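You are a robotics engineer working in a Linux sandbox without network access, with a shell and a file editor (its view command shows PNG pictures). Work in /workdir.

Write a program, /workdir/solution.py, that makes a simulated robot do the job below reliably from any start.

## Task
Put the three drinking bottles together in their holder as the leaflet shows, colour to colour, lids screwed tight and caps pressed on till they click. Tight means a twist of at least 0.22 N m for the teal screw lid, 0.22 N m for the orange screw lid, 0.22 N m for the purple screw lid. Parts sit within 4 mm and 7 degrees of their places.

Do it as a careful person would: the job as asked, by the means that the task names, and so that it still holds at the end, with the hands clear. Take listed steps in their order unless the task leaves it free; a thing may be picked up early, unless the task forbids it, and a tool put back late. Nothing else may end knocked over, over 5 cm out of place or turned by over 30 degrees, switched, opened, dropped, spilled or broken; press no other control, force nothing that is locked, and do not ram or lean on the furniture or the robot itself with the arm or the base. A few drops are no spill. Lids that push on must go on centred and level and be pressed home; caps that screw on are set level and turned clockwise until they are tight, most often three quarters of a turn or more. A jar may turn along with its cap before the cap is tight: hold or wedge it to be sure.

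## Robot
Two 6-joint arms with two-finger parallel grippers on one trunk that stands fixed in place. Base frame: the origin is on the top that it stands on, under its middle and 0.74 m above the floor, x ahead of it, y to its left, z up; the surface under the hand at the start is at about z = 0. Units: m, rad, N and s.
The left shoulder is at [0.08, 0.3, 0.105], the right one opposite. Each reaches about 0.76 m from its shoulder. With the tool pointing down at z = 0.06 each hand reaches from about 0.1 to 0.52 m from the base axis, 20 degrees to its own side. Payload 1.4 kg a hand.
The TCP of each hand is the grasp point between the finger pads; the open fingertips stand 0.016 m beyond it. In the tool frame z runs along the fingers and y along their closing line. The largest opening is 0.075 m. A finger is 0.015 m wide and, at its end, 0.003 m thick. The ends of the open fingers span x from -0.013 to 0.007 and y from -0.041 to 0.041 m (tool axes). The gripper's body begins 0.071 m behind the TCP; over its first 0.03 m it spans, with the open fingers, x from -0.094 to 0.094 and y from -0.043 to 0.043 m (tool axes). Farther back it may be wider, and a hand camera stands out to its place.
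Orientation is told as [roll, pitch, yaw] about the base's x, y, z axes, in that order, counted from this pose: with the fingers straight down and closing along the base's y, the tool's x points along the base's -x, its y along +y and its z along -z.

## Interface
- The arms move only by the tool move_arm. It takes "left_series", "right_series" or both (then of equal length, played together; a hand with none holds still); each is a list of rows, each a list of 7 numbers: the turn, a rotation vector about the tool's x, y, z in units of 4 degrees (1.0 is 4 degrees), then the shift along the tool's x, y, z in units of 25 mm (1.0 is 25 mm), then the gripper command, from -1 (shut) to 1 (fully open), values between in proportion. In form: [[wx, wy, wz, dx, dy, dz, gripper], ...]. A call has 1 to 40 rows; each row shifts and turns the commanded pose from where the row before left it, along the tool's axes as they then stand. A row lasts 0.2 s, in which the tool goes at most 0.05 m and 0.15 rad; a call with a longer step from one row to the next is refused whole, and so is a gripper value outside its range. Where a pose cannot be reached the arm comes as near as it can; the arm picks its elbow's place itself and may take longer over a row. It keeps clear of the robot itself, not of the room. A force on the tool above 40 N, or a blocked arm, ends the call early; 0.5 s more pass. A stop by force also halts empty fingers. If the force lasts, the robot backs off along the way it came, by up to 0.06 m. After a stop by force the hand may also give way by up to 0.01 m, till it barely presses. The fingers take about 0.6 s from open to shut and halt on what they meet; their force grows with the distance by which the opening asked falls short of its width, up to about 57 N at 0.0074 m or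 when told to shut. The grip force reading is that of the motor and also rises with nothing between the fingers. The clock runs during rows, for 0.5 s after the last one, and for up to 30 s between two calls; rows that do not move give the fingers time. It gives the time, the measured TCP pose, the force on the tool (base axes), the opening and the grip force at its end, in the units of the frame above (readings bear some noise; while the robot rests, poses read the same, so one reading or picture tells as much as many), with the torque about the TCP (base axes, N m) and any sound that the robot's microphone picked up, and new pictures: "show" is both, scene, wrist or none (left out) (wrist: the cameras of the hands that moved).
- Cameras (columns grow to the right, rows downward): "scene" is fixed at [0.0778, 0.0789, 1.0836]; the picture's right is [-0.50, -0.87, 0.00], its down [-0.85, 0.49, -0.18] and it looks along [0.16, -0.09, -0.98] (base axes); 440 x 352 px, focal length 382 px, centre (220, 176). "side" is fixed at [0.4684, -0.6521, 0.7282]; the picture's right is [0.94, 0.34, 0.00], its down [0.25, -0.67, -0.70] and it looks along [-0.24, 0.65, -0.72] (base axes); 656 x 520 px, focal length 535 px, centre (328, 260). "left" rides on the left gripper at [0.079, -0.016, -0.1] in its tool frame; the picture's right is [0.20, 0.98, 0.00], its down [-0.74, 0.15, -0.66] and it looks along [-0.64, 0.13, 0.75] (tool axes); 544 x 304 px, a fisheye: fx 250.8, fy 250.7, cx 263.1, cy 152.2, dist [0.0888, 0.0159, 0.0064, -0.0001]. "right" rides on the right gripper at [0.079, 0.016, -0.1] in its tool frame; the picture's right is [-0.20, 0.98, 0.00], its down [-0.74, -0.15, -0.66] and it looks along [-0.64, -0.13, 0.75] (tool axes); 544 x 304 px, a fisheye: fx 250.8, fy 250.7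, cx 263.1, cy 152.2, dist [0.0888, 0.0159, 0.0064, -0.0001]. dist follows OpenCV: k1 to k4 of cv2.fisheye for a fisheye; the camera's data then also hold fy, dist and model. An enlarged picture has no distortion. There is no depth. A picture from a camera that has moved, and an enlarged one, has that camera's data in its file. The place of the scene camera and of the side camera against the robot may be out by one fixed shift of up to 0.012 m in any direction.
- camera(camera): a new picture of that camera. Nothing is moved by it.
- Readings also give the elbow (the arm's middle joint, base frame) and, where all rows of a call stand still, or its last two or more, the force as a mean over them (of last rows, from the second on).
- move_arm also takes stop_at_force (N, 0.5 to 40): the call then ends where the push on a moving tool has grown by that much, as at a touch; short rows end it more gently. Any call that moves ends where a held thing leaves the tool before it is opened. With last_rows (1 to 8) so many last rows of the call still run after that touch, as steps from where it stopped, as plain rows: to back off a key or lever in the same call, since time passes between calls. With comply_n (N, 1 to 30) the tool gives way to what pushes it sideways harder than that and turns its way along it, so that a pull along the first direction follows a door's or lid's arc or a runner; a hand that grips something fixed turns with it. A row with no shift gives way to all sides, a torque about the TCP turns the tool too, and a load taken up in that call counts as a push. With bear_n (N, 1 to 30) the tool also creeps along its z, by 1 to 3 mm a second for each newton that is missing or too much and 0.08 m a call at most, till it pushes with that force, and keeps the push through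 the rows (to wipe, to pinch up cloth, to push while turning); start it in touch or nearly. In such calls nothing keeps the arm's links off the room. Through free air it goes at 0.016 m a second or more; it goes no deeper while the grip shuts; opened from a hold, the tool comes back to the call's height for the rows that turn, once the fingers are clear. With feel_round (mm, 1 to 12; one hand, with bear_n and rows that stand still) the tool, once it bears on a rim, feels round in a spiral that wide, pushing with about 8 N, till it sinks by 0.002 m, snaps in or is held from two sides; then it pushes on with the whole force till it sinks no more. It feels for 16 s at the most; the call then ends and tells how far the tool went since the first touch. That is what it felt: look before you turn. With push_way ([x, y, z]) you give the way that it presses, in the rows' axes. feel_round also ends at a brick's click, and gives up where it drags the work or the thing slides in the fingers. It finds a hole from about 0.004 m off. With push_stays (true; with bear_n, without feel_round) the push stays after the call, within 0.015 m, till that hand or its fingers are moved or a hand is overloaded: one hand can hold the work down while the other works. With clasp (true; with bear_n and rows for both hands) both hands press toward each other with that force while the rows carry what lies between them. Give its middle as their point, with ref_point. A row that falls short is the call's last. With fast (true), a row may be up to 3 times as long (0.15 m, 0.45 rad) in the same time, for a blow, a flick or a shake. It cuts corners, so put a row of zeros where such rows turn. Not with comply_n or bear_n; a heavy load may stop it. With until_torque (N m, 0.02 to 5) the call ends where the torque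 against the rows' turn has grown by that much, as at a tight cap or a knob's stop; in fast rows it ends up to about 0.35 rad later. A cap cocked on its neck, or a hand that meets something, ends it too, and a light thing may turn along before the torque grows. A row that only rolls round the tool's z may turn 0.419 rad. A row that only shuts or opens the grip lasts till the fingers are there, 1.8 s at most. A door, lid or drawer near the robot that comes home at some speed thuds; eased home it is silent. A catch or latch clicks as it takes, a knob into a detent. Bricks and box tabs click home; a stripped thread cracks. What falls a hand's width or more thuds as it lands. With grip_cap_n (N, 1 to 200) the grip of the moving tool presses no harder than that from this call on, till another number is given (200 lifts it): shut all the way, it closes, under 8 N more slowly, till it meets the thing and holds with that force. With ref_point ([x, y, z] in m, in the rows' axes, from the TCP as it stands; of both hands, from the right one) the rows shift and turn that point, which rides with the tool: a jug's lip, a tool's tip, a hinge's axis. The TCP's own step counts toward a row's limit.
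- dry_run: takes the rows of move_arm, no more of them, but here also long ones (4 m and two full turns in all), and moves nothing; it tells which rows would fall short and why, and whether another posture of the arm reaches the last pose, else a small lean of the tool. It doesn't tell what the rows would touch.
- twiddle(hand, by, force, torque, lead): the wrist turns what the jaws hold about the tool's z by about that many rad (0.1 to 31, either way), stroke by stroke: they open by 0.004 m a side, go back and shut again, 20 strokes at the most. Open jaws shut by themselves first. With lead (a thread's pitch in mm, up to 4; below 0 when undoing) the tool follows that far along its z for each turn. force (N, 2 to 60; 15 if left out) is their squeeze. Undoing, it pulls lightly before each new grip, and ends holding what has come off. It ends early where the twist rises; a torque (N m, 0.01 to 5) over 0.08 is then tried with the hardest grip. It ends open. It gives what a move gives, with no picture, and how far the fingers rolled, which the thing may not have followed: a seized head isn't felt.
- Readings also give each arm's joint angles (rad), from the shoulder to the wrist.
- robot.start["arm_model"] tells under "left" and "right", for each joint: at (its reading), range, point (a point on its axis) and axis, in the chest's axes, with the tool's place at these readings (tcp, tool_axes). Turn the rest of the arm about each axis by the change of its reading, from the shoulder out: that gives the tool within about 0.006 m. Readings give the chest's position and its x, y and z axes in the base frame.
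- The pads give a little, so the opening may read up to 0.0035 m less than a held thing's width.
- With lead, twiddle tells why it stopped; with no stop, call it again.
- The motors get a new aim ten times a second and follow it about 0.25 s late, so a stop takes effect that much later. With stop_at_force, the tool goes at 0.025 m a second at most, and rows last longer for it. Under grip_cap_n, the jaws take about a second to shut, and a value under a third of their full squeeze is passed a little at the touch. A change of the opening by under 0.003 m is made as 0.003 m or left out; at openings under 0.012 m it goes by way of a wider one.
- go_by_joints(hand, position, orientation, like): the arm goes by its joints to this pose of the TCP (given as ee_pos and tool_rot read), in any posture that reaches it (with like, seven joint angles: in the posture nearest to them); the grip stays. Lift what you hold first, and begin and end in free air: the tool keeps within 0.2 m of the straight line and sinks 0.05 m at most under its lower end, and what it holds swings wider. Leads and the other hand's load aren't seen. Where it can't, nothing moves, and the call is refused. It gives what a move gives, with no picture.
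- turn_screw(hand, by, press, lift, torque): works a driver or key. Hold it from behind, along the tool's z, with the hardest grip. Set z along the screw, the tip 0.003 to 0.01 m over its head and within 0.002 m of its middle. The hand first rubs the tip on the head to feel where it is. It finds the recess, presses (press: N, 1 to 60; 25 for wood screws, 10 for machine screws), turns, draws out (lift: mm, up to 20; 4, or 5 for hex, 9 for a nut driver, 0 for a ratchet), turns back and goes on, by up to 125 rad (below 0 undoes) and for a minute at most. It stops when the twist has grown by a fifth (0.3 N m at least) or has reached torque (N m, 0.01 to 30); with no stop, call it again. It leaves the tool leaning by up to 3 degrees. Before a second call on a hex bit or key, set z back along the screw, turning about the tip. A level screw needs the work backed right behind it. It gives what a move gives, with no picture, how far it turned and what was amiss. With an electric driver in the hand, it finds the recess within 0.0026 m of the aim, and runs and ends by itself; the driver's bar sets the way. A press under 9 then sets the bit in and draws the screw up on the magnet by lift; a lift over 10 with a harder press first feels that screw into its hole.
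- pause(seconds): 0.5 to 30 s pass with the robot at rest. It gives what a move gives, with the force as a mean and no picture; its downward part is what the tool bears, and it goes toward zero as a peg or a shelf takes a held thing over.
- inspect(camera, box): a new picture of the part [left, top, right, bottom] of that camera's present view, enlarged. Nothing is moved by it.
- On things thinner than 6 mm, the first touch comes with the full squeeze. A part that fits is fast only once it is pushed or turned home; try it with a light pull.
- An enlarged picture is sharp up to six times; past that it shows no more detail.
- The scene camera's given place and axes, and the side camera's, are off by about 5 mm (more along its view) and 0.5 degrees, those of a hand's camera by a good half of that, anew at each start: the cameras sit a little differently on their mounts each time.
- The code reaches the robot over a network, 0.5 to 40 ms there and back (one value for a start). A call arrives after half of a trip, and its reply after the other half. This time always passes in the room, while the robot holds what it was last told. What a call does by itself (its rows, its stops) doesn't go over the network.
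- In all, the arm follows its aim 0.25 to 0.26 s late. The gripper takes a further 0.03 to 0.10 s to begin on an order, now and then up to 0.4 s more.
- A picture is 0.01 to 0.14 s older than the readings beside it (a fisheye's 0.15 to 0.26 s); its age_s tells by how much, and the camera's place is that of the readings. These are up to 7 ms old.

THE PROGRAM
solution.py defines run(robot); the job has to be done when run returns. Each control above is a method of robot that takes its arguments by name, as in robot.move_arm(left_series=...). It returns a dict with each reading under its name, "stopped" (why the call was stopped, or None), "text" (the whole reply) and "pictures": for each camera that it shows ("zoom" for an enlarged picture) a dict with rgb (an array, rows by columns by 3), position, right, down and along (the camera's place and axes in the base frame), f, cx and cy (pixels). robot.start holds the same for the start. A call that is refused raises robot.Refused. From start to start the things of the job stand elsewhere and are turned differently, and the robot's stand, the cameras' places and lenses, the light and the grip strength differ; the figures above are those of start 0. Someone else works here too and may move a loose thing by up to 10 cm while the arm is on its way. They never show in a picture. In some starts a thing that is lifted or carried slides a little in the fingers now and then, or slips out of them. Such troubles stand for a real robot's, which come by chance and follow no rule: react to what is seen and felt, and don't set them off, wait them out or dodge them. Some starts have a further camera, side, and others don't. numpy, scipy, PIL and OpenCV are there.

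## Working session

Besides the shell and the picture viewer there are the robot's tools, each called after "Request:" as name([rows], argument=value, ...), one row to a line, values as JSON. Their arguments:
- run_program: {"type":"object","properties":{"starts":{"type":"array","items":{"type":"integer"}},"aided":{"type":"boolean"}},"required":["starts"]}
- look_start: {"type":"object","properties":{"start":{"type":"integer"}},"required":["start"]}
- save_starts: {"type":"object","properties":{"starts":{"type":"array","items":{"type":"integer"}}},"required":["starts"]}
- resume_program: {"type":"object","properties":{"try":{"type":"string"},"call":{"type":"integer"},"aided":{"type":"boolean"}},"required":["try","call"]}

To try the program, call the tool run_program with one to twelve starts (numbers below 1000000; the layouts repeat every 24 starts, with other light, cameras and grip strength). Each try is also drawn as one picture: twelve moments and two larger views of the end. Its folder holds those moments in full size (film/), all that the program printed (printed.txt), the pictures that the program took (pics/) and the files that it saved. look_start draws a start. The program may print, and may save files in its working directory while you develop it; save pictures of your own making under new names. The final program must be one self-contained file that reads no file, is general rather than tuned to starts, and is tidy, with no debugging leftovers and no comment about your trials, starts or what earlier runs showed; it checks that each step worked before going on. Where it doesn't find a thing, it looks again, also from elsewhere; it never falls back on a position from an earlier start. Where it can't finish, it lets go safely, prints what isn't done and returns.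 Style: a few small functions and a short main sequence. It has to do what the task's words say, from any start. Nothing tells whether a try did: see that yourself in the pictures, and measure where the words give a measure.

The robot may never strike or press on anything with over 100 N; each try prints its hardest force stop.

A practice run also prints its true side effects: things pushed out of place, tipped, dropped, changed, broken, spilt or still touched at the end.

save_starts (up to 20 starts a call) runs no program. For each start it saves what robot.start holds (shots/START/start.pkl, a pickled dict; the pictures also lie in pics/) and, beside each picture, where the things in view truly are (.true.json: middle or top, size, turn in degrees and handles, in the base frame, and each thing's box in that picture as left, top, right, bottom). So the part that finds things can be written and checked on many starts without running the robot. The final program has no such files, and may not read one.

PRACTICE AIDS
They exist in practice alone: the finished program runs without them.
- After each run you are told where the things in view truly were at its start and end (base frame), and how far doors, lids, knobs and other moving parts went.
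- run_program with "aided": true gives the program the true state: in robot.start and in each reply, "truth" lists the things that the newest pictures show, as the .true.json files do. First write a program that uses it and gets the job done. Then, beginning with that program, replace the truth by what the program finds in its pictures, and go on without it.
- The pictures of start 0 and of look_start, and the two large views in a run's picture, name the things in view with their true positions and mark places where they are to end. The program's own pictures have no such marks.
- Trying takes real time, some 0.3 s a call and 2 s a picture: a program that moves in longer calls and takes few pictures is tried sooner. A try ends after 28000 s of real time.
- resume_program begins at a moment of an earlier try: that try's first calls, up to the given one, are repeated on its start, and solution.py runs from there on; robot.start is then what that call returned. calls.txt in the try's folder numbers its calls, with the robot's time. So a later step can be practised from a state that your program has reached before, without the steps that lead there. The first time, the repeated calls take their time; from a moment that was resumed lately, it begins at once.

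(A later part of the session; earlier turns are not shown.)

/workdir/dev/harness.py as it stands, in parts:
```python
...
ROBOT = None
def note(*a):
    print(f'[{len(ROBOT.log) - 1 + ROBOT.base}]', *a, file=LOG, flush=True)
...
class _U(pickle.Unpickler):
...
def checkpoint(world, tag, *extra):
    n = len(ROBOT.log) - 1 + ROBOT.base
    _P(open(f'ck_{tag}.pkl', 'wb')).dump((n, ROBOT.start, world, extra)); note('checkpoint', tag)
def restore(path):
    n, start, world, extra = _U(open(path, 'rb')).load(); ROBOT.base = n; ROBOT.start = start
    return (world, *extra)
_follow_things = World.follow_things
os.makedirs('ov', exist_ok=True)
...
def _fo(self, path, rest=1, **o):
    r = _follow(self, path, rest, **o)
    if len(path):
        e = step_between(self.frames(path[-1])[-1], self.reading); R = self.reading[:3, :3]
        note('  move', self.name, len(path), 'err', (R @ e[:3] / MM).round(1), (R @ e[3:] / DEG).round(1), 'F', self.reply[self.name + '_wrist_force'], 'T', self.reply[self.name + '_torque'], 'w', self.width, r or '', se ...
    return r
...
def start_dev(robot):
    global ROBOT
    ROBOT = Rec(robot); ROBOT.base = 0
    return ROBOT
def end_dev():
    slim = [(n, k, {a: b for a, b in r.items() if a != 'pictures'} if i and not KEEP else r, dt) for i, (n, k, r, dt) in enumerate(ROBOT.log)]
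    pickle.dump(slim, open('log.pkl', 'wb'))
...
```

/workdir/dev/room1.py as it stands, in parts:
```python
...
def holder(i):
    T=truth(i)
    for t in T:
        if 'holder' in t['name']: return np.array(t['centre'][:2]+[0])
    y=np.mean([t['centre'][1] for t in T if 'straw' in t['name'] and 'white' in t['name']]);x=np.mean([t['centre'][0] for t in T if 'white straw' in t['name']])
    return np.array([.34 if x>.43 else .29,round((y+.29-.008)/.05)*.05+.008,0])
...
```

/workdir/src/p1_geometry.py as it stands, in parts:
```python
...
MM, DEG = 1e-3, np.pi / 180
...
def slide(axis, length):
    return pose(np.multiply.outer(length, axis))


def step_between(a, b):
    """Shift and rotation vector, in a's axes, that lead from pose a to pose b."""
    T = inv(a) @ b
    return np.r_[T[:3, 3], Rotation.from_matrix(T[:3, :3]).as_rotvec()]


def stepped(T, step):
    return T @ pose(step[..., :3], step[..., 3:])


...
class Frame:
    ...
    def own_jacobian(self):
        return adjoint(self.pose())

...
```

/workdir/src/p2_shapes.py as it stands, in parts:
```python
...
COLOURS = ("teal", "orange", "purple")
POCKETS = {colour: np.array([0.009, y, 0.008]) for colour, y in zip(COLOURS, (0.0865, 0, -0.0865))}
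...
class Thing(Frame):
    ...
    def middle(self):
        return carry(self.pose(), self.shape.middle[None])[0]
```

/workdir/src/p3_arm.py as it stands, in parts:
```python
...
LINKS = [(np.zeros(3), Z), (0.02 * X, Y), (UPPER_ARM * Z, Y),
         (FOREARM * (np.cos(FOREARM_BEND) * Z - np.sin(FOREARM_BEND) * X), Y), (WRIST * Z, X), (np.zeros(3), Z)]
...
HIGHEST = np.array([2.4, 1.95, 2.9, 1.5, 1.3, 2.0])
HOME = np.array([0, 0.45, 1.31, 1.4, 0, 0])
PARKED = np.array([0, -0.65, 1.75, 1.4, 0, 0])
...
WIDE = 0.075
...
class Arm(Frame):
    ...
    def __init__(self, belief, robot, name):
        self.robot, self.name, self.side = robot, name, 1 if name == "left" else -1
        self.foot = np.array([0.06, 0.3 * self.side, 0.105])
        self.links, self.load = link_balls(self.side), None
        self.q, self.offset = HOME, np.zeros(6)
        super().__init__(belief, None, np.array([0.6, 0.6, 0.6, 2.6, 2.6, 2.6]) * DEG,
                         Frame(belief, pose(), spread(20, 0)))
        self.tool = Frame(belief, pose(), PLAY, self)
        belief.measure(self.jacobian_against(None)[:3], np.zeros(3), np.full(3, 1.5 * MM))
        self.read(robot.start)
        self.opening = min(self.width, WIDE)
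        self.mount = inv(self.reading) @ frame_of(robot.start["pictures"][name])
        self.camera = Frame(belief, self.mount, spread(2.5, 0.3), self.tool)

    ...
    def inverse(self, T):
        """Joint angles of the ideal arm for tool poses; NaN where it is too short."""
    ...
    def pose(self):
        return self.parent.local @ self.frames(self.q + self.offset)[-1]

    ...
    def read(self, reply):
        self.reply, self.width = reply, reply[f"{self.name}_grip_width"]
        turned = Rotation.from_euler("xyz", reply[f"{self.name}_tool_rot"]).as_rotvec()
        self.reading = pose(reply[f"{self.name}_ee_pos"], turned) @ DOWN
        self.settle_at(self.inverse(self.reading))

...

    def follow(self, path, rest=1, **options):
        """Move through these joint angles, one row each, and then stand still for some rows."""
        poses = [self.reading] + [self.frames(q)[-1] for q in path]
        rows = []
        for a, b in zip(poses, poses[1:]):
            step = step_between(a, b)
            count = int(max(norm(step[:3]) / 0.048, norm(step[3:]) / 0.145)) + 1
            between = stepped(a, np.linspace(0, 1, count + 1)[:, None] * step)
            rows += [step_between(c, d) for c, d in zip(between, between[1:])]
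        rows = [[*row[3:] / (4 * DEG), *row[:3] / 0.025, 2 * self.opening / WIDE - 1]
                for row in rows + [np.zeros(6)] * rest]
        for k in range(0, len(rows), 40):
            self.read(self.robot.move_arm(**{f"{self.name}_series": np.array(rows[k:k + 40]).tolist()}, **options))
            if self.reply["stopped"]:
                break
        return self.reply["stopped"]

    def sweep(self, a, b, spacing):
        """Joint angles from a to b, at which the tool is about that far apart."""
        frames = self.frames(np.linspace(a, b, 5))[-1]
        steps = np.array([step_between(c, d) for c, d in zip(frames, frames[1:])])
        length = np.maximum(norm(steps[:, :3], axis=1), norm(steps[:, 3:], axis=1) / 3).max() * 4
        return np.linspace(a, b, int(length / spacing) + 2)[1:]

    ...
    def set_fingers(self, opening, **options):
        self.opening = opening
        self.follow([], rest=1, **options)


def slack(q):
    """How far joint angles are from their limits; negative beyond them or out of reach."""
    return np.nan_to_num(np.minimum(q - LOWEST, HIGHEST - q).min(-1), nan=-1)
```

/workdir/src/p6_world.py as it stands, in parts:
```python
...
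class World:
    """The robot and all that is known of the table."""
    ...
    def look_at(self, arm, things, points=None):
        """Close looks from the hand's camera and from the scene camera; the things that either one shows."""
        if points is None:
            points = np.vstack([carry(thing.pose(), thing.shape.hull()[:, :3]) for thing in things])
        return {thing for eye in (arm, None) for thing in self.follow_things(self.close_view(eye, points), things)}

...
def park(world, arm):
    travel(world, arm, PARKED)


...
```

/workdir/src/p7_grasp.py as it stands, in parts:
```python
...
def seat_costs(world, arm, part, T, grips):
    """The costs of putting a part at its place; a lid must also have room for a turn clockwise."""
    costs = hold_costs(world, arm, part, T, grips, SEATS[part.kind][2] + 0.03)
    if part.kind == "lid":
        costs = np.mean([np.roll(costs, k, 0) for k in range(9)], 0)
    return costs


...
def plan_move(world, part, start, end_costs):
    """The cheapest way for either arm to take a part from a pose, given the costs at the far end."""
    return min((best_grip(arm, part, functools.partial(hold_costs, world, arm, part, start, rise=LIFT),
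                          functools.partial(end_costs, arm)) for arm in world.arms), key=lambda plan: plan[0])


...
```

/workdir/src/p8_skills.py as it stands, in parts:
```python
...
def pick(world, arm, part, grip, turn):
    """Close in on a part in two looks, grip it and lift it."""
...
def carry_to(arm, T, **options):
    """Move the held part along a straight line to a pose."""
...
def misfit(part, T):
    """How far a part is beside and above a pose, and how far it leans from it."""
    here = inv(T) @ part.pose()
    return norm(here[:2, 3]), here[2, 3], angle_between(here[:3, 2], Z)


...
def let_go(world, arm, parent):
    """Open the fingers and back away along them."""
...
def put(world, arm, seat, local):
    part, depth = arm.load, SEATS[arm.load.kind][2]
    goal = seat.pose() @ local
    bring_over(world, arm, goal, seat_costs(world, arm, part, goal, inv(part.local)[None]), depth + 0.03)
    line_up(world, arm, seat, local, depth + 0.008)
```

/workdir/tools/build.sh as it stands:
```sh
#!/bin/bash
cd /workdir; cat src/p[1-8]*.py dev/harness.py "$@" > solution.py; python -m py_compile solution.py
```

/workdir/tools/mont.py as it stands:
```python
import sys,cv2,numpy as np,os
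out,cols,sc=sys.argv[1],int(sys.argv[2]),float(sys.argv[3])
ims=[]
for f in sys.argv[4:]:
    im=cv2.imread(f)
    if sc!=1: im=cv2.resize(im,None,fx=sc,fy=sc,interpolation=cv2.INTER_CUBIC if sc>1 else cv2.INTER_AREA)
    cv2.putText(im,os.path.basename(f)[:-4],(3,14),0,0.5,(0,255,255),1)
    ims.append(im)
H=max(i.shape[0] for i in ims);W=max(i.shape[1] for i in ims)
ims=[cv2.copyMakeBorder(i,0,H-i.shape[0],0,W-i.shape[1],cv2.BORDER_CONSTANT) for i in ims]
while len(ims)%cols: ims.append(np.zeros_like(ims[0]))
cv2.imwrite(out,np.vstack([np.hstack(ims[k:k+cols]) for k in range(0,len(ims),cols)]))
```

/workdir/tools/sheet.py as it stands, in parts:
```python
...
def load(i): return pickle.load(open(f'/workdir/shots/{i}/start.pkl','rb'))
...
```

```bash
cd /workdir; cut -c1-220 runs/010_start5/notes.txt; ls runs/010_start5/ov
```

```text
[1]   move left 11 err [ 2.2 -0.6  2.4] [-0.1 -0.1  0. ] F [0.7, -0.3, 2.2] T [-0.05, 0.02, 0.02] w 0.075  
[2]   move right 11 err [ 1.8 -1.9 -0.5] [ 0.   0.1 -0.4] F [0.4, 0.0, 1.8] T [0.02, 0.03, -0.01] w 0.075  
[11]   see scene 
[12]   see scene tB:87 pB:71 U!:34
[13]   see scene tB:58 oB:72 K:58
[14]   see scene oL:70 pL:71 S:62 pC:90
[15]   see scene tL:73 pL:71 S:65 S:77 tC:79 pC:80
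[16]   move left 11 err [-2.9 -0.1 -2.2] [ 0.3  0.2 -0. ] F [-0.8, -0.5, -0.5] T [0.03, -0.01, 0.0] w 0.075  
[17]   see hand 
[18]   move left 11 err [ 2.6 -0.2  0.2] [-0.4 -0.3  0.1] F [0.6, 0.4, 0.4] T [-0.05, 0.0, -0.06] w 0.075  
[19]   move right 21 err [-2.1 -0.2 -0. ] [ 0.2 -0.1  0.1] F [0.3, 0.7, 0.9] T [-0.03, -0.02, 0.01] w 0.075  
[20]   see hand tB:82 pB:81 K:50 U:54 U:63
[21]   see scene K:94
[22]   move right 25 err [0.6 1.4 1.2] [-0.5 -0.   0.2] F [1.7, -0.6, 2.4] T [-0.02, 0.0, -0.04] w 0.075  
[23]   see hand tL!:27 pL!:33 S:62 S:66 S:52 tC:74 oC:72
[24]   see scene F!:11
[25]   move right 11 err [ 1.5 -1.3  0.9] [ 0.   0.2 -0.2] F [1.1, -0.5, 0.9] T [0.02, -0.02, -0.01] w 0.075  
[26]   see hand F:71 oB:88 S:69
[27]   see scene oL:67 pL:69 S:62 pC:83
[28]   see scene F!:12
[29]   move right 4 err [-3.4  2.1  2. ] [ 0.3 -0.4  0.1] F [-1.7, -1.3, -1.3] T [0.04, 0.0, 0.04] w 0.075  
[30]   see hand F:70 S:42
[31]   see scene S:55 S:74 tC:78 pC:69
[32]   move right 9 err [ 2.8 -1.  -1.4] [0.1 0.2 0.1] F [0.0, 1.6, -1.2] T [-0.04, -0.04, -0.01] w 0.075  
[33]   see hand tL:69 pL:69 S:40 tC:81 pC:77
[34]   move right 14 err [-0.8  0.   3.5] [ 0.  -0.2  0.3] F [1.3, 1.1, -0.6] T [0.0, 0.0, 0.0] w 0.075  
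[35]   see hand 
[36]   move right 30 err [-1.4 -2.5 -2.8] [-0.1 -0.1 -0.6] F [-1.6, -0.4, -1.5] T [-0.01, -0.01, -0.04] w 0.075  
[37]   see hand H:87 F:56 oB:86 K:87 S:62 S:58 S:68
[38]   move right 7 err [3.2 0.4 1.4] [-0.1 -0.1  0.5] F [0.4, 0.4, 0.4] T [-0.02, 0.0, -0.02] w 0.075  
[39]   move left 6 err [-1.5  0.1 -0.2] [ 0.2  0.  -0.2] F [-0.5, 0.1, -0.8] T [-0.01, 0.02, 0.0] w 0.075  
[40]   see hand F:53 tB:84 oB:81 pB:84 K:60 U:56
[41]   see scene tB:70 K:56 K:53 U:43 U:36
[42]   move left 6 err [ 0.2  1.1 -1. ] [ 0.   0.4 -0.1] F [0.4, -1.1, -1.1] T [0.0, 0.0, 0.03] w 0.075  
[43]   move right 24 err [ 0.6 -1.1 -1.4] [-0.1  0.5 -0. ] F [0.9, -0.7, 0.5] T [-0.01, -0.01, 0.02] w 0.075  
[44]   see hand tB:86 pB:73 K:68 U:37 U!:27
[45]   move right 24 err [ 0.5  1.9 -0.1] [-0.1 -0.3 -0.2] F [0.7, 0.1, -0.8] T [-0.03, -0.05, -0.01] w 0.075  
[45] [('H', 0.45), ('F', 0.45), ('tB', 0.45), ('oB', 0.45), ('pB', 0.45), ('K', 0.45), ('K', 0.45), ('K', np.float64(0.4)), ('tL', 0.45), ('oL', 0.45), ('pL', 0.45), ('S', 0.45), ('S', 0.45), ('S', 0.45), ('tC', 0.45), (
[45] checkpoint survey
[45] plan 0.021107923223617705 left [ 0.5    0.    -0.866  0.     0.     0.078] 0.6243753433227539
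[47]   move left 6 err [1.4 2.4 0.4] [-0.1 -0.   0.2] F [-0.6, 0.9, -0.5] T [-0.01, 0.0, -0.02] w 0.075  
[48]   see hand tB:73 oB:72 pB:68
[49]   see scene tB:57 oB:84 pB:66
[50]   move left 2 err [-0.2 -1.2  1.3] [ 0.1 -0.4 -0.1] F [0.5, 0.3, 0.4] T [-0.02, 0.01, -0.03] w 0.075  
[51]   see hand tB:75 oB:83 pB:69
[52]   see scene tB:none oB:81 pB:60
[53]   move left 2 err [-1.9 -0.3  1.3] [-0.1 -0.1 -0.1] F [-2.5, 0.4, 1.4] T [0.0, 0.11, 0.04] w 0.075  
[53] at grasp [-0.001   0.0004  0.0021 -0.0019  0.001  -0.0003]
[54] width 0.0561 59.6
[55]   move left 4 err [-2.5 -0.2 -7.8] [-0.   1.3  0. ] F [0.4, 0.0, -1.3] T [0.0, 0.01, -0.01] w 0.0561  
[56]   move left 11 err [0.6 1.7 5.1] [ 0.5 -0.4 -0. ] F [0.2, 0.3, -1.6] T [0.03, -0.03, -0.01] w 0.0561  
[57]   see hand H:76 tB:79 S:50
[58]   see scene H:66 tB:none
[58] line up True True [ 0.6131 60.1788  0.9481]
[59]   move left 2 err [-0.8 -1.  -1.9] [0.2 0.  0.1] F [1.1, -1.6, -0.5] T [0.03, -0.04, 0.0] w 0.0561  
[60]   see hand H:74 tB:73 S:48
[61]   see scene H:68 tB:none
[61] line up True True [ 2.4138 31.731   0.179 ]
[62]   move left 1 err [-0.1  0.3 -2.1] [ 0.  -0.1  0.1] F [-0.3, -0.3, -1.7] T [0.03, -0.02, -0.03] w 0.0561  
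[63]   see hand H:75 tB:77 S:52
[64]   see scene H:70 tB:none
[64] line up True True [ 0.266  31.7751  0.0714]
[64] checkpoint hover
[65]   move left 1 err [-0.4  0.1  0.7] [ 0.1  0.  -0. ] F [-0.5, -0.6, -1.2] T [0.03, 0.02, 0.01] w 0.0561  
[65] (np.float64(0.0005526775356346995), np.float64(0.028678505337852465), np.float64(0.002207935161390934))
[66]   move left 1 err [-0.6 -0.3  1.1] [-0.1 -0.1 -0. ] F [1.8, -0.6, 0.2] T [0.04, 0.03, -0.02] w 0.0561  
[66] (np.float64(0.0005779379438758878), np.float64(0.021177958373015757), np.float64(0.0033453839061793377))
[67]   move left 1 err [0.3 0.8 1.3] [-0.3 -0.1 -0. ] F [-1.0, 0.0, -0.4] T [0.08, 0.02, 0.0] w 0.0561  
[67] (np.float64(0.0006553127786067538), np.float64(0.013474211582696492), np.float64(0.006458345127446761))
[68]   move left 1 err [ 0.6 -0.9 -1.1] [-0.   0.3 -0.1] F [-1.6, 0.6, -0.4] T [-0.01, 0.02, -0.01] w 0.0561  
[68] (np.float64(0.0009598379197458648), np.float64(0.006907705184030805), np.float64(0.004846729677451898))
[69]   move left 1 err [-0.2 -0.1 -0.3] [-0.   0.3 -0.1] F [-0.1, -0.8, -0.7] T [-0.04, 0.0, -0.01] w 0.0561  
[69] (np.float64(0.0006734617065708878), np.float64(0.0037333737971164647), np.float64(0.0055661841947649985))
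[70]   move left 1 err [0.5 0.5 0.7] [-0.1  0.2  0.1] F [1.0, -0.7, 1.5] T [0.06, 0.13, 0.03] w 0.0561  
[70] (np.float64(0.0004368677793402617), np.float64(0.0007811675273843282), np.float64(0.0037065352849939607))
[71]   move left 1 err [ 0.2 -0.7  4.6] [-0.1 -0.3  0. ] F [1.0, 0.5, 3.6] T [0.04, 0.28, -0.03] w 0.0561  
[71] (np.float64(0.0010884092047728667), np.float64(0.0006032277436060964), np.float64(0.006217723025933357))
[72]   move left 1 err [ 0.4 -0.6  8.1] [-0.7 -0.9 -0.1] F [-3.1, 1.1, 6.3] T [0.04, 0.26, -0.01] w 0.0561  
[72] (np.float64(0.0024167089080513204), np.float64(0.0002619737611568775), np.float64(0.019780925550783163))
[74]   move left 4 err [  4.3  -1.4 -13.4] [ 0.7 -0.   0. ] F [-0.1, -0.8, -1.1] T [-0.02, -0.04, 0.03] w 0.075  
[75]   see hand H:77 tB:62
[76]   see scene H:60 tB:none
[76] [[ 0.0064 -0.0057  1.    ]
 [ 0.0081  0.0877  0.0086]]
[77]   move left 9 err [ 1.2  0.9 -2. ] [-0.2  0.1 -0.1] F [-0.1, 1.2, -4.1] T [0.01, 0.01, -0.05] w 0.075  
0011.jpg
0012.jpg
0013.jpg
0014.jpg
0015.jpg
0017.jpg
0020.jpg
0021.jpg
0023.jpg
0024.jpg
0026.jpg
0027.jpg
0028.jpg
0030.jpg
0031.jpg
0033.jpg
0035.jpg
0037.jpg
0040.jpg
0041.jpg
0044.jpg
0048.jpg
0049.jpg
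0051.jpg
0052.jpg
0057.jpg
0058.jpg
0060.jpg
0061.jpg
0063.jpg
0064.jpg
0075.jpg
0076.jpg
```

```bash
cd /workdir && export OMP_NUM_THREADS=1 && cat > dev/t_stiff.py <<'E'
import sys,pickle,time,glob;sys.path[:0]=['/workdir/dev','/workdir/tools']
import numpy as np
np.set_printoptions(precision=2,suppress=True,linewidth=200)
exec(''.join(open(f).read() for f in sorted(glob.glob('/workdir/src/p[1-6]*.py'))))
L=pickle.load(open(f'/workdir/runs/{sys.argv[1]}/log.pkl','rb'))
class R: start=L[0][2]
w=World(R)
for a in w.arms:
    a.read(L[0][2]);cmd=a.reading.copy()
    for i,(n,k,r,_) in enumerate(L):
        if n=='move_arm' and a.name+'_series' in k:
            for row in k[a.name+'_series']: cmd=stepped(cmd,np.r_[np.array(row[3:6])*.025,np.array(row[:3])*4*DEG])
            a.read(r);dq=a.inverse(cmd)-a.q
            J=a.own_jacobian();F=np.array(r[a.name+'_wrist_force']);T=np.array(r[a.name+'_torque'])+np.cross(a.reading[:3,3],F)
            tau=-J.T@np.r_[F,T]
            print(a.name[0],i,(cmd[:3,3]-a.reading[:3,3])*1000,'dq',dq/DEG,'tau',tau)
print(L[72][2]['text'])
E
python dev/t_stiff.py 010_start5 | grep -v '^r'
```

```text
l 1 [-2.24  0.6  -2.43] dq [ 0.23 -0.59  0.75 -0.02  0.09  0.28] tau [ 0.03  0.18  0.68  0.37 -0.08  0.06]
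l 16 [ 0.74  0.54 -0.56] dq [ 0.08  0.23 -0.08 -0.1   0.22 -0.08] tau [ 0.09 -0.05 -0.29 -0.2  -0.01 -0.05]
l 18 [-1.97  0.93 -0.42] dq [ 0.32 -0.2   0.04  0.37  0.11  0.46] tau [-0.01 -0.04  0.15  0.18 -0.01 -0.04]
l 39 [-0.55  0.83 -0.37] dq [0.3  0.02 0.02 0.13 0.1  0.23] tau [-0.01 -0.09 -0.31 -0.2   0.02 -0.02]
l 42 [-0.71 -0.3   0.7 ] dq [-0.29 -0.19 -0.07  0.07 -0.27 -0.36] tau [ 0.15 -0.21 -0.31 -0.03 -0.16  0.07]
l 46 [-0.81 -0.3   0.5 ] dq [-0.29 -0.13 -0.08  0.14 -0.27 -0.36] tau [ 0.15  0.06 -0.1  -0.13 -0.19  0.1 ]
l 47 [-2.09 -2.21  0.36] dq [-0.47 -0.49  0.39  0.06 -0.28 -0.37] tau [-0.29 -0.14 -0.3  -0.18  0.13 -0.05]
l 50 [-1.86 -1.02 -0.9 ] dq [-0.18 -0.05  0.12  0.32 -0.1  -0.26] tau [-0.08  0.12  0.25  0.14  0.02 -0.03]
l 53 [-0.11 -0.75 -2.28] dq [-0.17  0.45 -0.1   0.1  -0.19 -0.27] tau [-0.18  0.33 -0.35 -0.57  0.08  0.02]
l 54 [ 0.19 -0.65 -1.28] dq [-0.08  0.15  0.12 -0.21  0.02 -0.14] tau [ 0.11  0.28  0.37  0.16 -0.05  0.01]
l 55 [ 2.61 -0.35  6.62] dq [-0.04 -0.47 -0.65 -0.09  0.01 -0.09] tau [ 0.01 -0.47 -0.34 -0.01 -0.01 -0.01]
l 56 [ 2.02 -2.13  0.19] dq [-0.11 -0.27  0.56 -1.31 -0.07 -0.13] tau [-0.12 -0.52 -0.53 -0.13  0.09 -0.04]
l 59 [ 3.17 -1.35  2.12] dq [ 0.23 -0.29  0.19 -1.07  0.27  0.15] tau [ 0.23 -0.18  0.3   0.39 -0.07  0.  ]
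l 62 [ 3.21 -1.65  4.23] dq [ 0.24 -0.25 -0.33 -0.56  0.4   0.22] tau [ 0.18 -0.56 -0.59 -0.16 -0.05 -0.03]
l 65 [ 3.66 -1.84  3.55] dq [ 0.3  -0.24 -0.16 -0.85  0.5   0.23] tau [ 0.26 -0.43 -0.45 -0.15 -0.11  0.04]
l 66 [ 4.37 -1.71  2.48] dq [ 0.38  0.04 -0.25 -0.86  0.51  0.31] tau [-0.17  0.01  0.49  0.39  0.09 -0.05]
l 67 [ 4.14 -2.63  1.13] dq [ 0.1   0.4  -0.4  -0.77  0.19  0.15] tau [ 0.2  -0.2  -0.42 -0.28 -0.05 -0.  ]
l 68 [ 3.63 -1.75  2.24] dq [ 0.08 -0.02 -0.17 -0.78 -0.02  0.18] tau [ 0.16 -0.16 -0.6  -0.42 -0.09  0.02]
l 69 [ 3.91 -1.71  2.49] dq [ 0.   -0.19  0.03 -1.07 -0.24  0.16] tau [ 0.26 -0.2  -0.1   0.05 -0.15  0.04]
l 70 [ 3.51 -2.23  1.75] dq [-0.21 -0.23  0.28 -1.36 -0.46  0.17] tau [-0.03  0.38  0.7   0.26 -0.01  0.04]
l 71 [ 3.42 -1.53 -2.82] dq [-0.03  0.14  0.85 -1.99 -0.24  0.28] tau [-0.32  0.95  1.09  0.17  0.04 -0.01]
l 72 [  3.07  -0.9  -10.9 ] dq [-0.03  1.33  1.16 -2.35 -0.35  0.22] tau [ 0.32  1.8   0.97 -0.41 -0.25  0.09]
l 73 [  3.87  -1.2  -11.4 ] dq [-0.04  1.44  1.2  -2.62 -0.44  0.26] tau [ 0.07  0.11  0.03 -0.05 -0.03  0.02]
l 74 [-0.64 -0.03  2.06] dq [-0.05 -0.44  0.04  0.04  0.04  0.  ] tau [ 0.2  -0.3  -0.24  0.04 -0.1   0.05]
l 77 [-2.3  -0.24  2.75] dq [-0.1  -0.32 -0.56  0.51 -0.04 -0.07] tau [-0.14 -0.58 -1.25 -0.47  0.18 -0.1 ]
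clock: 113.2
left_ee_pos: [0.3481, 0.097, 0.0871]
left_tool_rot: [0.005, -0.543, -0.635]
left_wrist_force: [-3.1, 1.1, 6.3]
left_mean force: [-1.99, 1.3, 6.72]
left_torque: [0.04, 0.26, -0.01]
left_grip_width: 0.0561
left_finger_force: 59.4
left_joint angles: [0.614, -0.002, 0.0, 2.026, 0.574, 1.566, -0.017]
left_elbow: [0.0761, 0.2889, 0.3693]
left joints allow a turn about the tool's z of: [2.094, -2.094]
chest position: [-0.0001, -0.0001, 0.1048]
chest axes: [[1.0, 0.0, 0.0001], [0.0, 1.0, 0.0], [-0.0001, 0.0, 1.0]]
```

```bash
cd /workdir/runs/010_start5/ov && python /workdir/tools/mont.py /workdir/view/m.png 4 0.8 0048.jpg 0051.jpg 0060.jpg 0075.jpg 0049.jpg 0052.jpg 0061.jpg 0076.jpg
```

```text
(no output)
```

View /workdir/view/m.png

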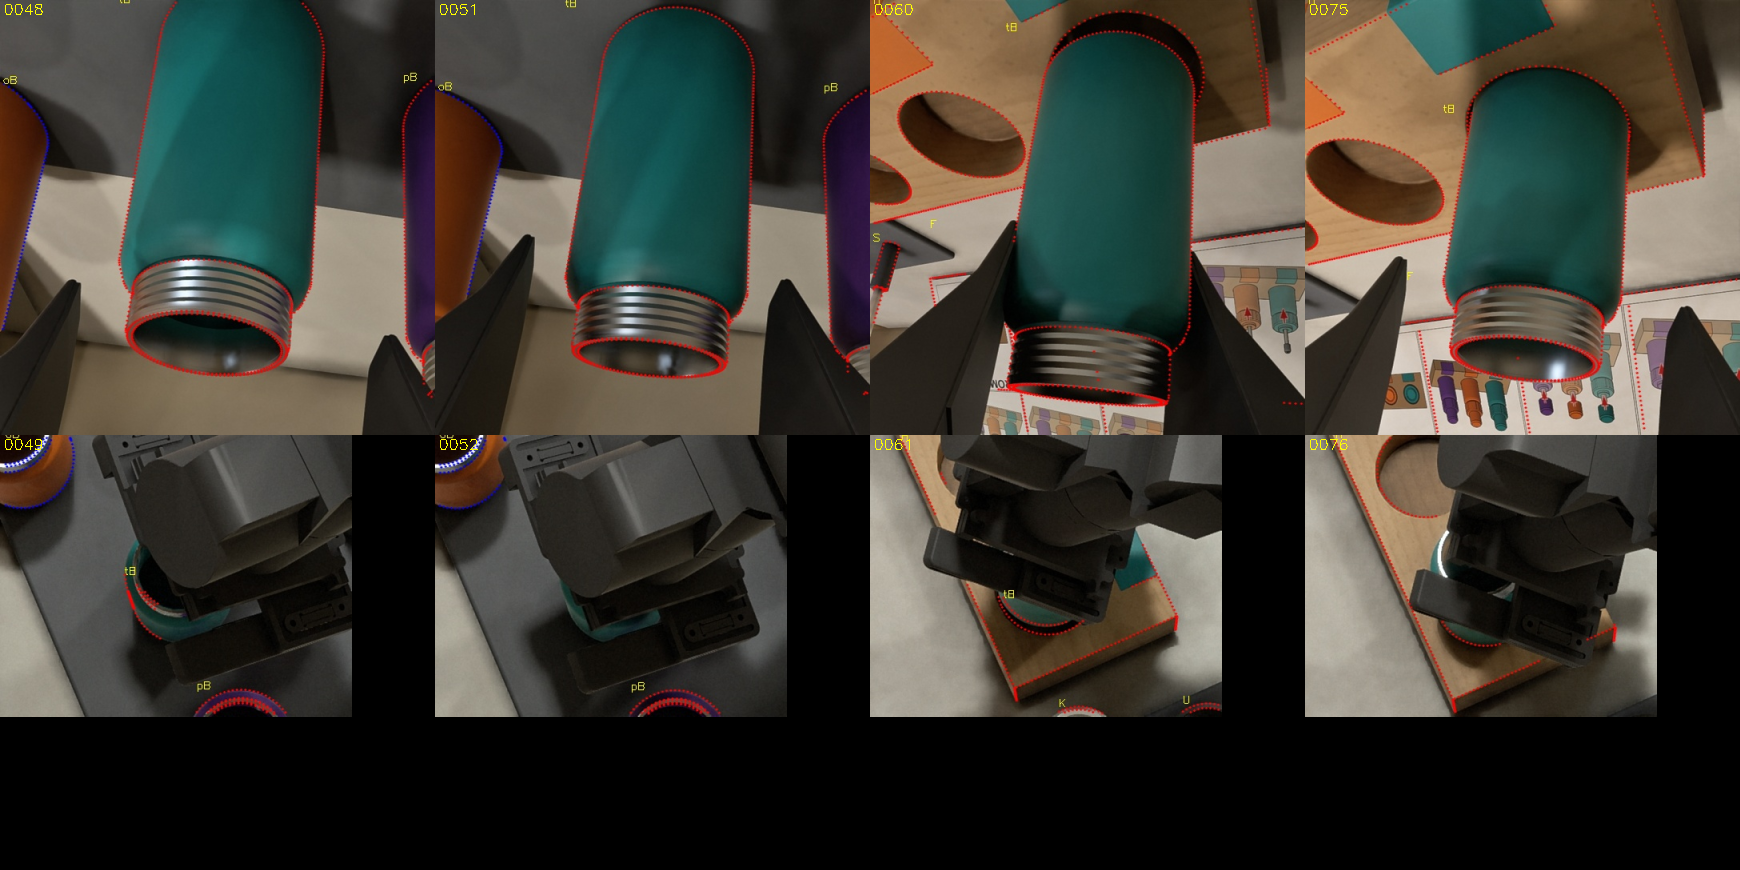

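```bash
cd /workdir && python - <<'E'
p='src/p3_arm.py';s=open(p).read()
s=s.replace('''HOME = np''','''STIFFNESS = np.array([80, 80, 80, 10, 10, 10])
HOME = np''')
s=s.replace('''        self.opening = min(self.width, WIDE)
''','''        self.opening, self.aim = min(self.width, WIDE), self.reading
''')
a=s.index('    def follow(');b=s.index('    def sweep(')
s=s[:a]+'''    def levers(self, q):
        """The matrix that turns a force and a torque about the tool, in base axes, into joint torques."""
        frames = self.frames(q + self.offset)
        axes = np.array([T[:3, :3] @ axis for T, (_, axis) in zip(frames, LINKS)])
        return np.c_[np.cross(axes, [frames[-1][:3, 3] - T[:3, 3] for T in frames[:-1]]), axes]

    def push(self):
        """The force and torque with which the tool pushes, from how far its springy joints trail their aim."""
        return solve(self.levers(self.q), STIFFNESS * (self.inverse(self.aim) - self.q))

    def follow(self, path, rest=1, push=None, **options):
        """Move through these joint angles and then stand still for some rows.

        In touch with something, push is the force and torque to keep up on the way. In free air it is None,
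        and the move makes up for the lag that the joints' friction and the load have left.
        """
        if push is not None:
            path = [q + self.levers(q) @ push / STIFFNESS for q in path]
        poses, rows = [self.aim] + [self.frames(q)[-1] for q in path], []
        for a, b in zip(poses, poses[1:]):
            step = step_between(a, b)
            count = int(max(norm(step[:3]) / 0.048, norm(step[3:]) / 0.145)) + 1
            between = stepped(a, np.linspace(0, 1, count + 1)[:, None] * step)
            rows += [step_between(c, d) for c, d in zip(between, between[1:])]
        rows = [[*row[3:] / (4 * DEG), *row[:3] / 0.025, 2 * self.opening / WIDE - 1]
                for row in rows + [np.zeros(6)] * rest]
        for k in range(0, len(rows), 40):
            self.read(self.robot.move_arm(**{f"{self.name}_series": np.array(rows[k:k + 40]).tolist()}, **options))
            if self.reply["stopped"]:
                break
        self.aim = self.reading if push is None or self.reply["stopped"] else poses[-1]
        return self.reply["stopped"]

'''+s[b:]
s=s.replace('''        self.opening = opening
        self.follow([], rest=1, **options)
''','''        self.opening = opening
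        self.follow([], push=np.zeros(6), **options)

    def press(self, force, **options):
        """Stay in place and push down with a force."""
        return self.follow([self.q], rest=2, push=downward(force), **options)


def downward(force, twist=0.0):
    """A push down, with a clockwise twist."""
    return -np.r_[force * Z, twist * Z]
''')
open(p,'w').write(s)
p='dev/harness.py';s=open(p).read()
s=s.replace("'w', self.width, r or '', self.reply.get('sound', '') or '')","'w', self.width, 'push' if o.get('push') is not None else '', self.push().round(2) if o.get('push') is not None else '', r or '', [l for l in self.reply['text'].split('\\n') if not l.startswith(('clock', 'left', 'right', 'chest'))] or '')")
s=s.replace("def restore(path):\n    n, start, world, extra = _U(open(path, 'rb')).load(); ROBOT.base = n; ROBOT.start = start\n","def restore(path):\n    n, start, world, extra = _U(open(path, 'rb')).load(); ROBOT.base = n; ROBOT.start = start\n    for a in world.arms: a.aim = getattr(a, 'aim', a.reading)\n")
s+='''
def truth_of(*names):
    for n, k, r, _ in ROBOT.log[::-1]:
        if 'truth' in r and r.get('pictures'):
            return [(t['name'], t['centre'], t['yaw'], t['tilt']) for t in r['truth'] if any(x in t['name'] for x in names)]
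'''
open(p,'w').write(s)
E
cat > dev/x2.py <<'E'
def bring(world, part, seat, local):
    goal = seat.pose() @ local
    cost, arm, grip, turn = plan_move(world, part, part.pose(), lambda arm, grips: seat_costs(world, arm, part, goal, grips))
    note('plan', part.name, cost, arm.name, grip[:3, 2:].T.ravel())
    pick(world, arm, part, grip, turn)
    put(world, arm, seat, local)
    return arm
def run(robot):
    robot = start_dev(robot)
    try:
        world, = restore('/workdir/runs/010_start5/ck_survey.pkl')
        for c, part in list(zip(COLOURS, world.parts['bottle']))[:2]:
            local = pose(POCKETS[c])
            arm = bring(world, part, world.holder, local)
            carry_to(arm, world.holder.pose() @ local, push=downward(0)); arm.press(4); arm.press(0)
            note(misfit(part, world.holder.pose() @ local))
            let_go(world, arm, world.holder)
            world.look_at(arm, [part]); note(part.local[:3, 2:].T, truth_of(part.name.split()[0]))
            park(world, arm)
        bottle = world.parts['bottle'][0]
        part = min(world.parts['basket'], key=lambda t: abs(t.middle()[0] - .375)); local = slide(Z, .052)
        arm = bring(world, part, bottle, local)
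        checkpoint(world, 'basket', arm, part)
        carry_to(arm, bottle.pose() @ local @ slide(Z, .010), push=downward(0))
        let_go(world, arm, bottle); part.local = local
        world.look_at(arm, [bottle, part]); note(part.local[:3, 2:].T, truth_of('basket'))
        park(world, arm)
        part = world.parts['lid'][0]; local = slide(Z, .1)
        arm = bring(world, part, bottle, local)
        checkpoint(world, 'lid', arm, part)
        for h in (0.016, 0.012, 0.008):
            carry_to(arm, bottle.pose() @ local @ slide(Z, h), push=downward(0))
            note(misfit(part, bottle.pose() @ local))
        arm.press(5)
        world.look_at(arm, [part, bottle]); note(misfit(part, bottle.pose() @ local), truth_of('teal'))
        checkpoint(world, 'lidon', arm, part)
    finally:
        end_dev()
E
tools/build.sh dev/x2.py
```

```text
(no output)
```

Request:
resume_program(try="010_start5", call=45, aided=true)

```text
start 5: the program ran to its end; ended at 197 s after 123 calls; force stops 0; side effects: drink lid teal is still touched; picture: runs/011_start5/film.png
truly, at the start (base frame, m): teal drinking bottle middle [0.428, 0.298, 0.065], turned -90.0 degrees; white fruit basket middle [0.182, 0.268, 0.037], turned 53.0 degrees; white straw middle [0.46, -0.205, 0.083], turned -88.0 degrees; orange drinking bottle middle [0.48, 0.191, 0.065], turned 168.0 degrees; white fruit basket middle [0.306, 0.298, 0.045], turned -90.0 degrees; white straw middle [0.463, -0.281, 0.083], turned -88.0 degrees; purple drinking bottle middle [0.436, 0.393, 0.065], turned 171.0 degrees; white fruit basket middle [0.375, 0.198, 0.045], turned -106.0 degrees; white straw middle [0.465, -0.357, 0.083], turned -88.0 degrees; teal screw lid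 middle [0.378, -0.36, 0.026], turned -88.0 degrees; teal dust cap middle [0.288, -0.39, 0.026], turned -50.0 degrees; orange screw lid middle [0.373, -0.208, 0.026], turned -88.0 degrees; orange dust cap middle [0.225, -0.41, 0.022], turned 86.0 degrees; purple screw lid middle [0.376, -0.284, 0.026], turned -88.0 degrees; purple dust cap middle [0.296, -0.278, 0.026], turned 135.0 degrees; grey bottle board middle [0.368, 0.298, 0.025], turned -90.0 degrees
truly, at the end (base frame, m): teal drinking bottle middle [0.35, 0.094, 0.065], turned -124.0 degrees; white fruit basket middle [0.182, 0.268, 0.037], turned 53.0 degrees; white straw middle [0.46, -0.205, 0.083], turned -88.0 degrees; orange drinking bottle middle [0.35, 0.007, 0.065], turned 141.0 degrees; white fruit basket middle [0.306, 0.298, 0.045], turned -90.0 degrees; white straw middle [0.463, -0.281, 0.083], turned -88.0 degrees; purple drinking bottle middle [0.436, 0.393, 0.065], turned 171.0 degrees; white fruit basket middle [0.35, 0.094, 0.097], turned -121.0 degrees; white straw middle [0.465, -0.357, 0.083], turned -88.0 degrees; teal screw lid middle [0.352, 0.093, 0.142], turned -59.0 degrees; teal dust cap middle [0.288, -0.39, 0.026], turned -50.0 degrees; orange screw lid middle [0.373, -0.208, 0.026], turned -88.0 degrees; orange dust cap middle [0.225, -0.41, 0.022], turned 86.0 degrees; purple screw lid middle [0.376, -0.284, 0.026], turned -88.0 degrees; purple dust cap middle [0.296, -0.278, 0.026], turned 135.0 degrees; wooden bottle holder middle [0.34, 0.008, 0.017], turned -90.0 degrees
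```

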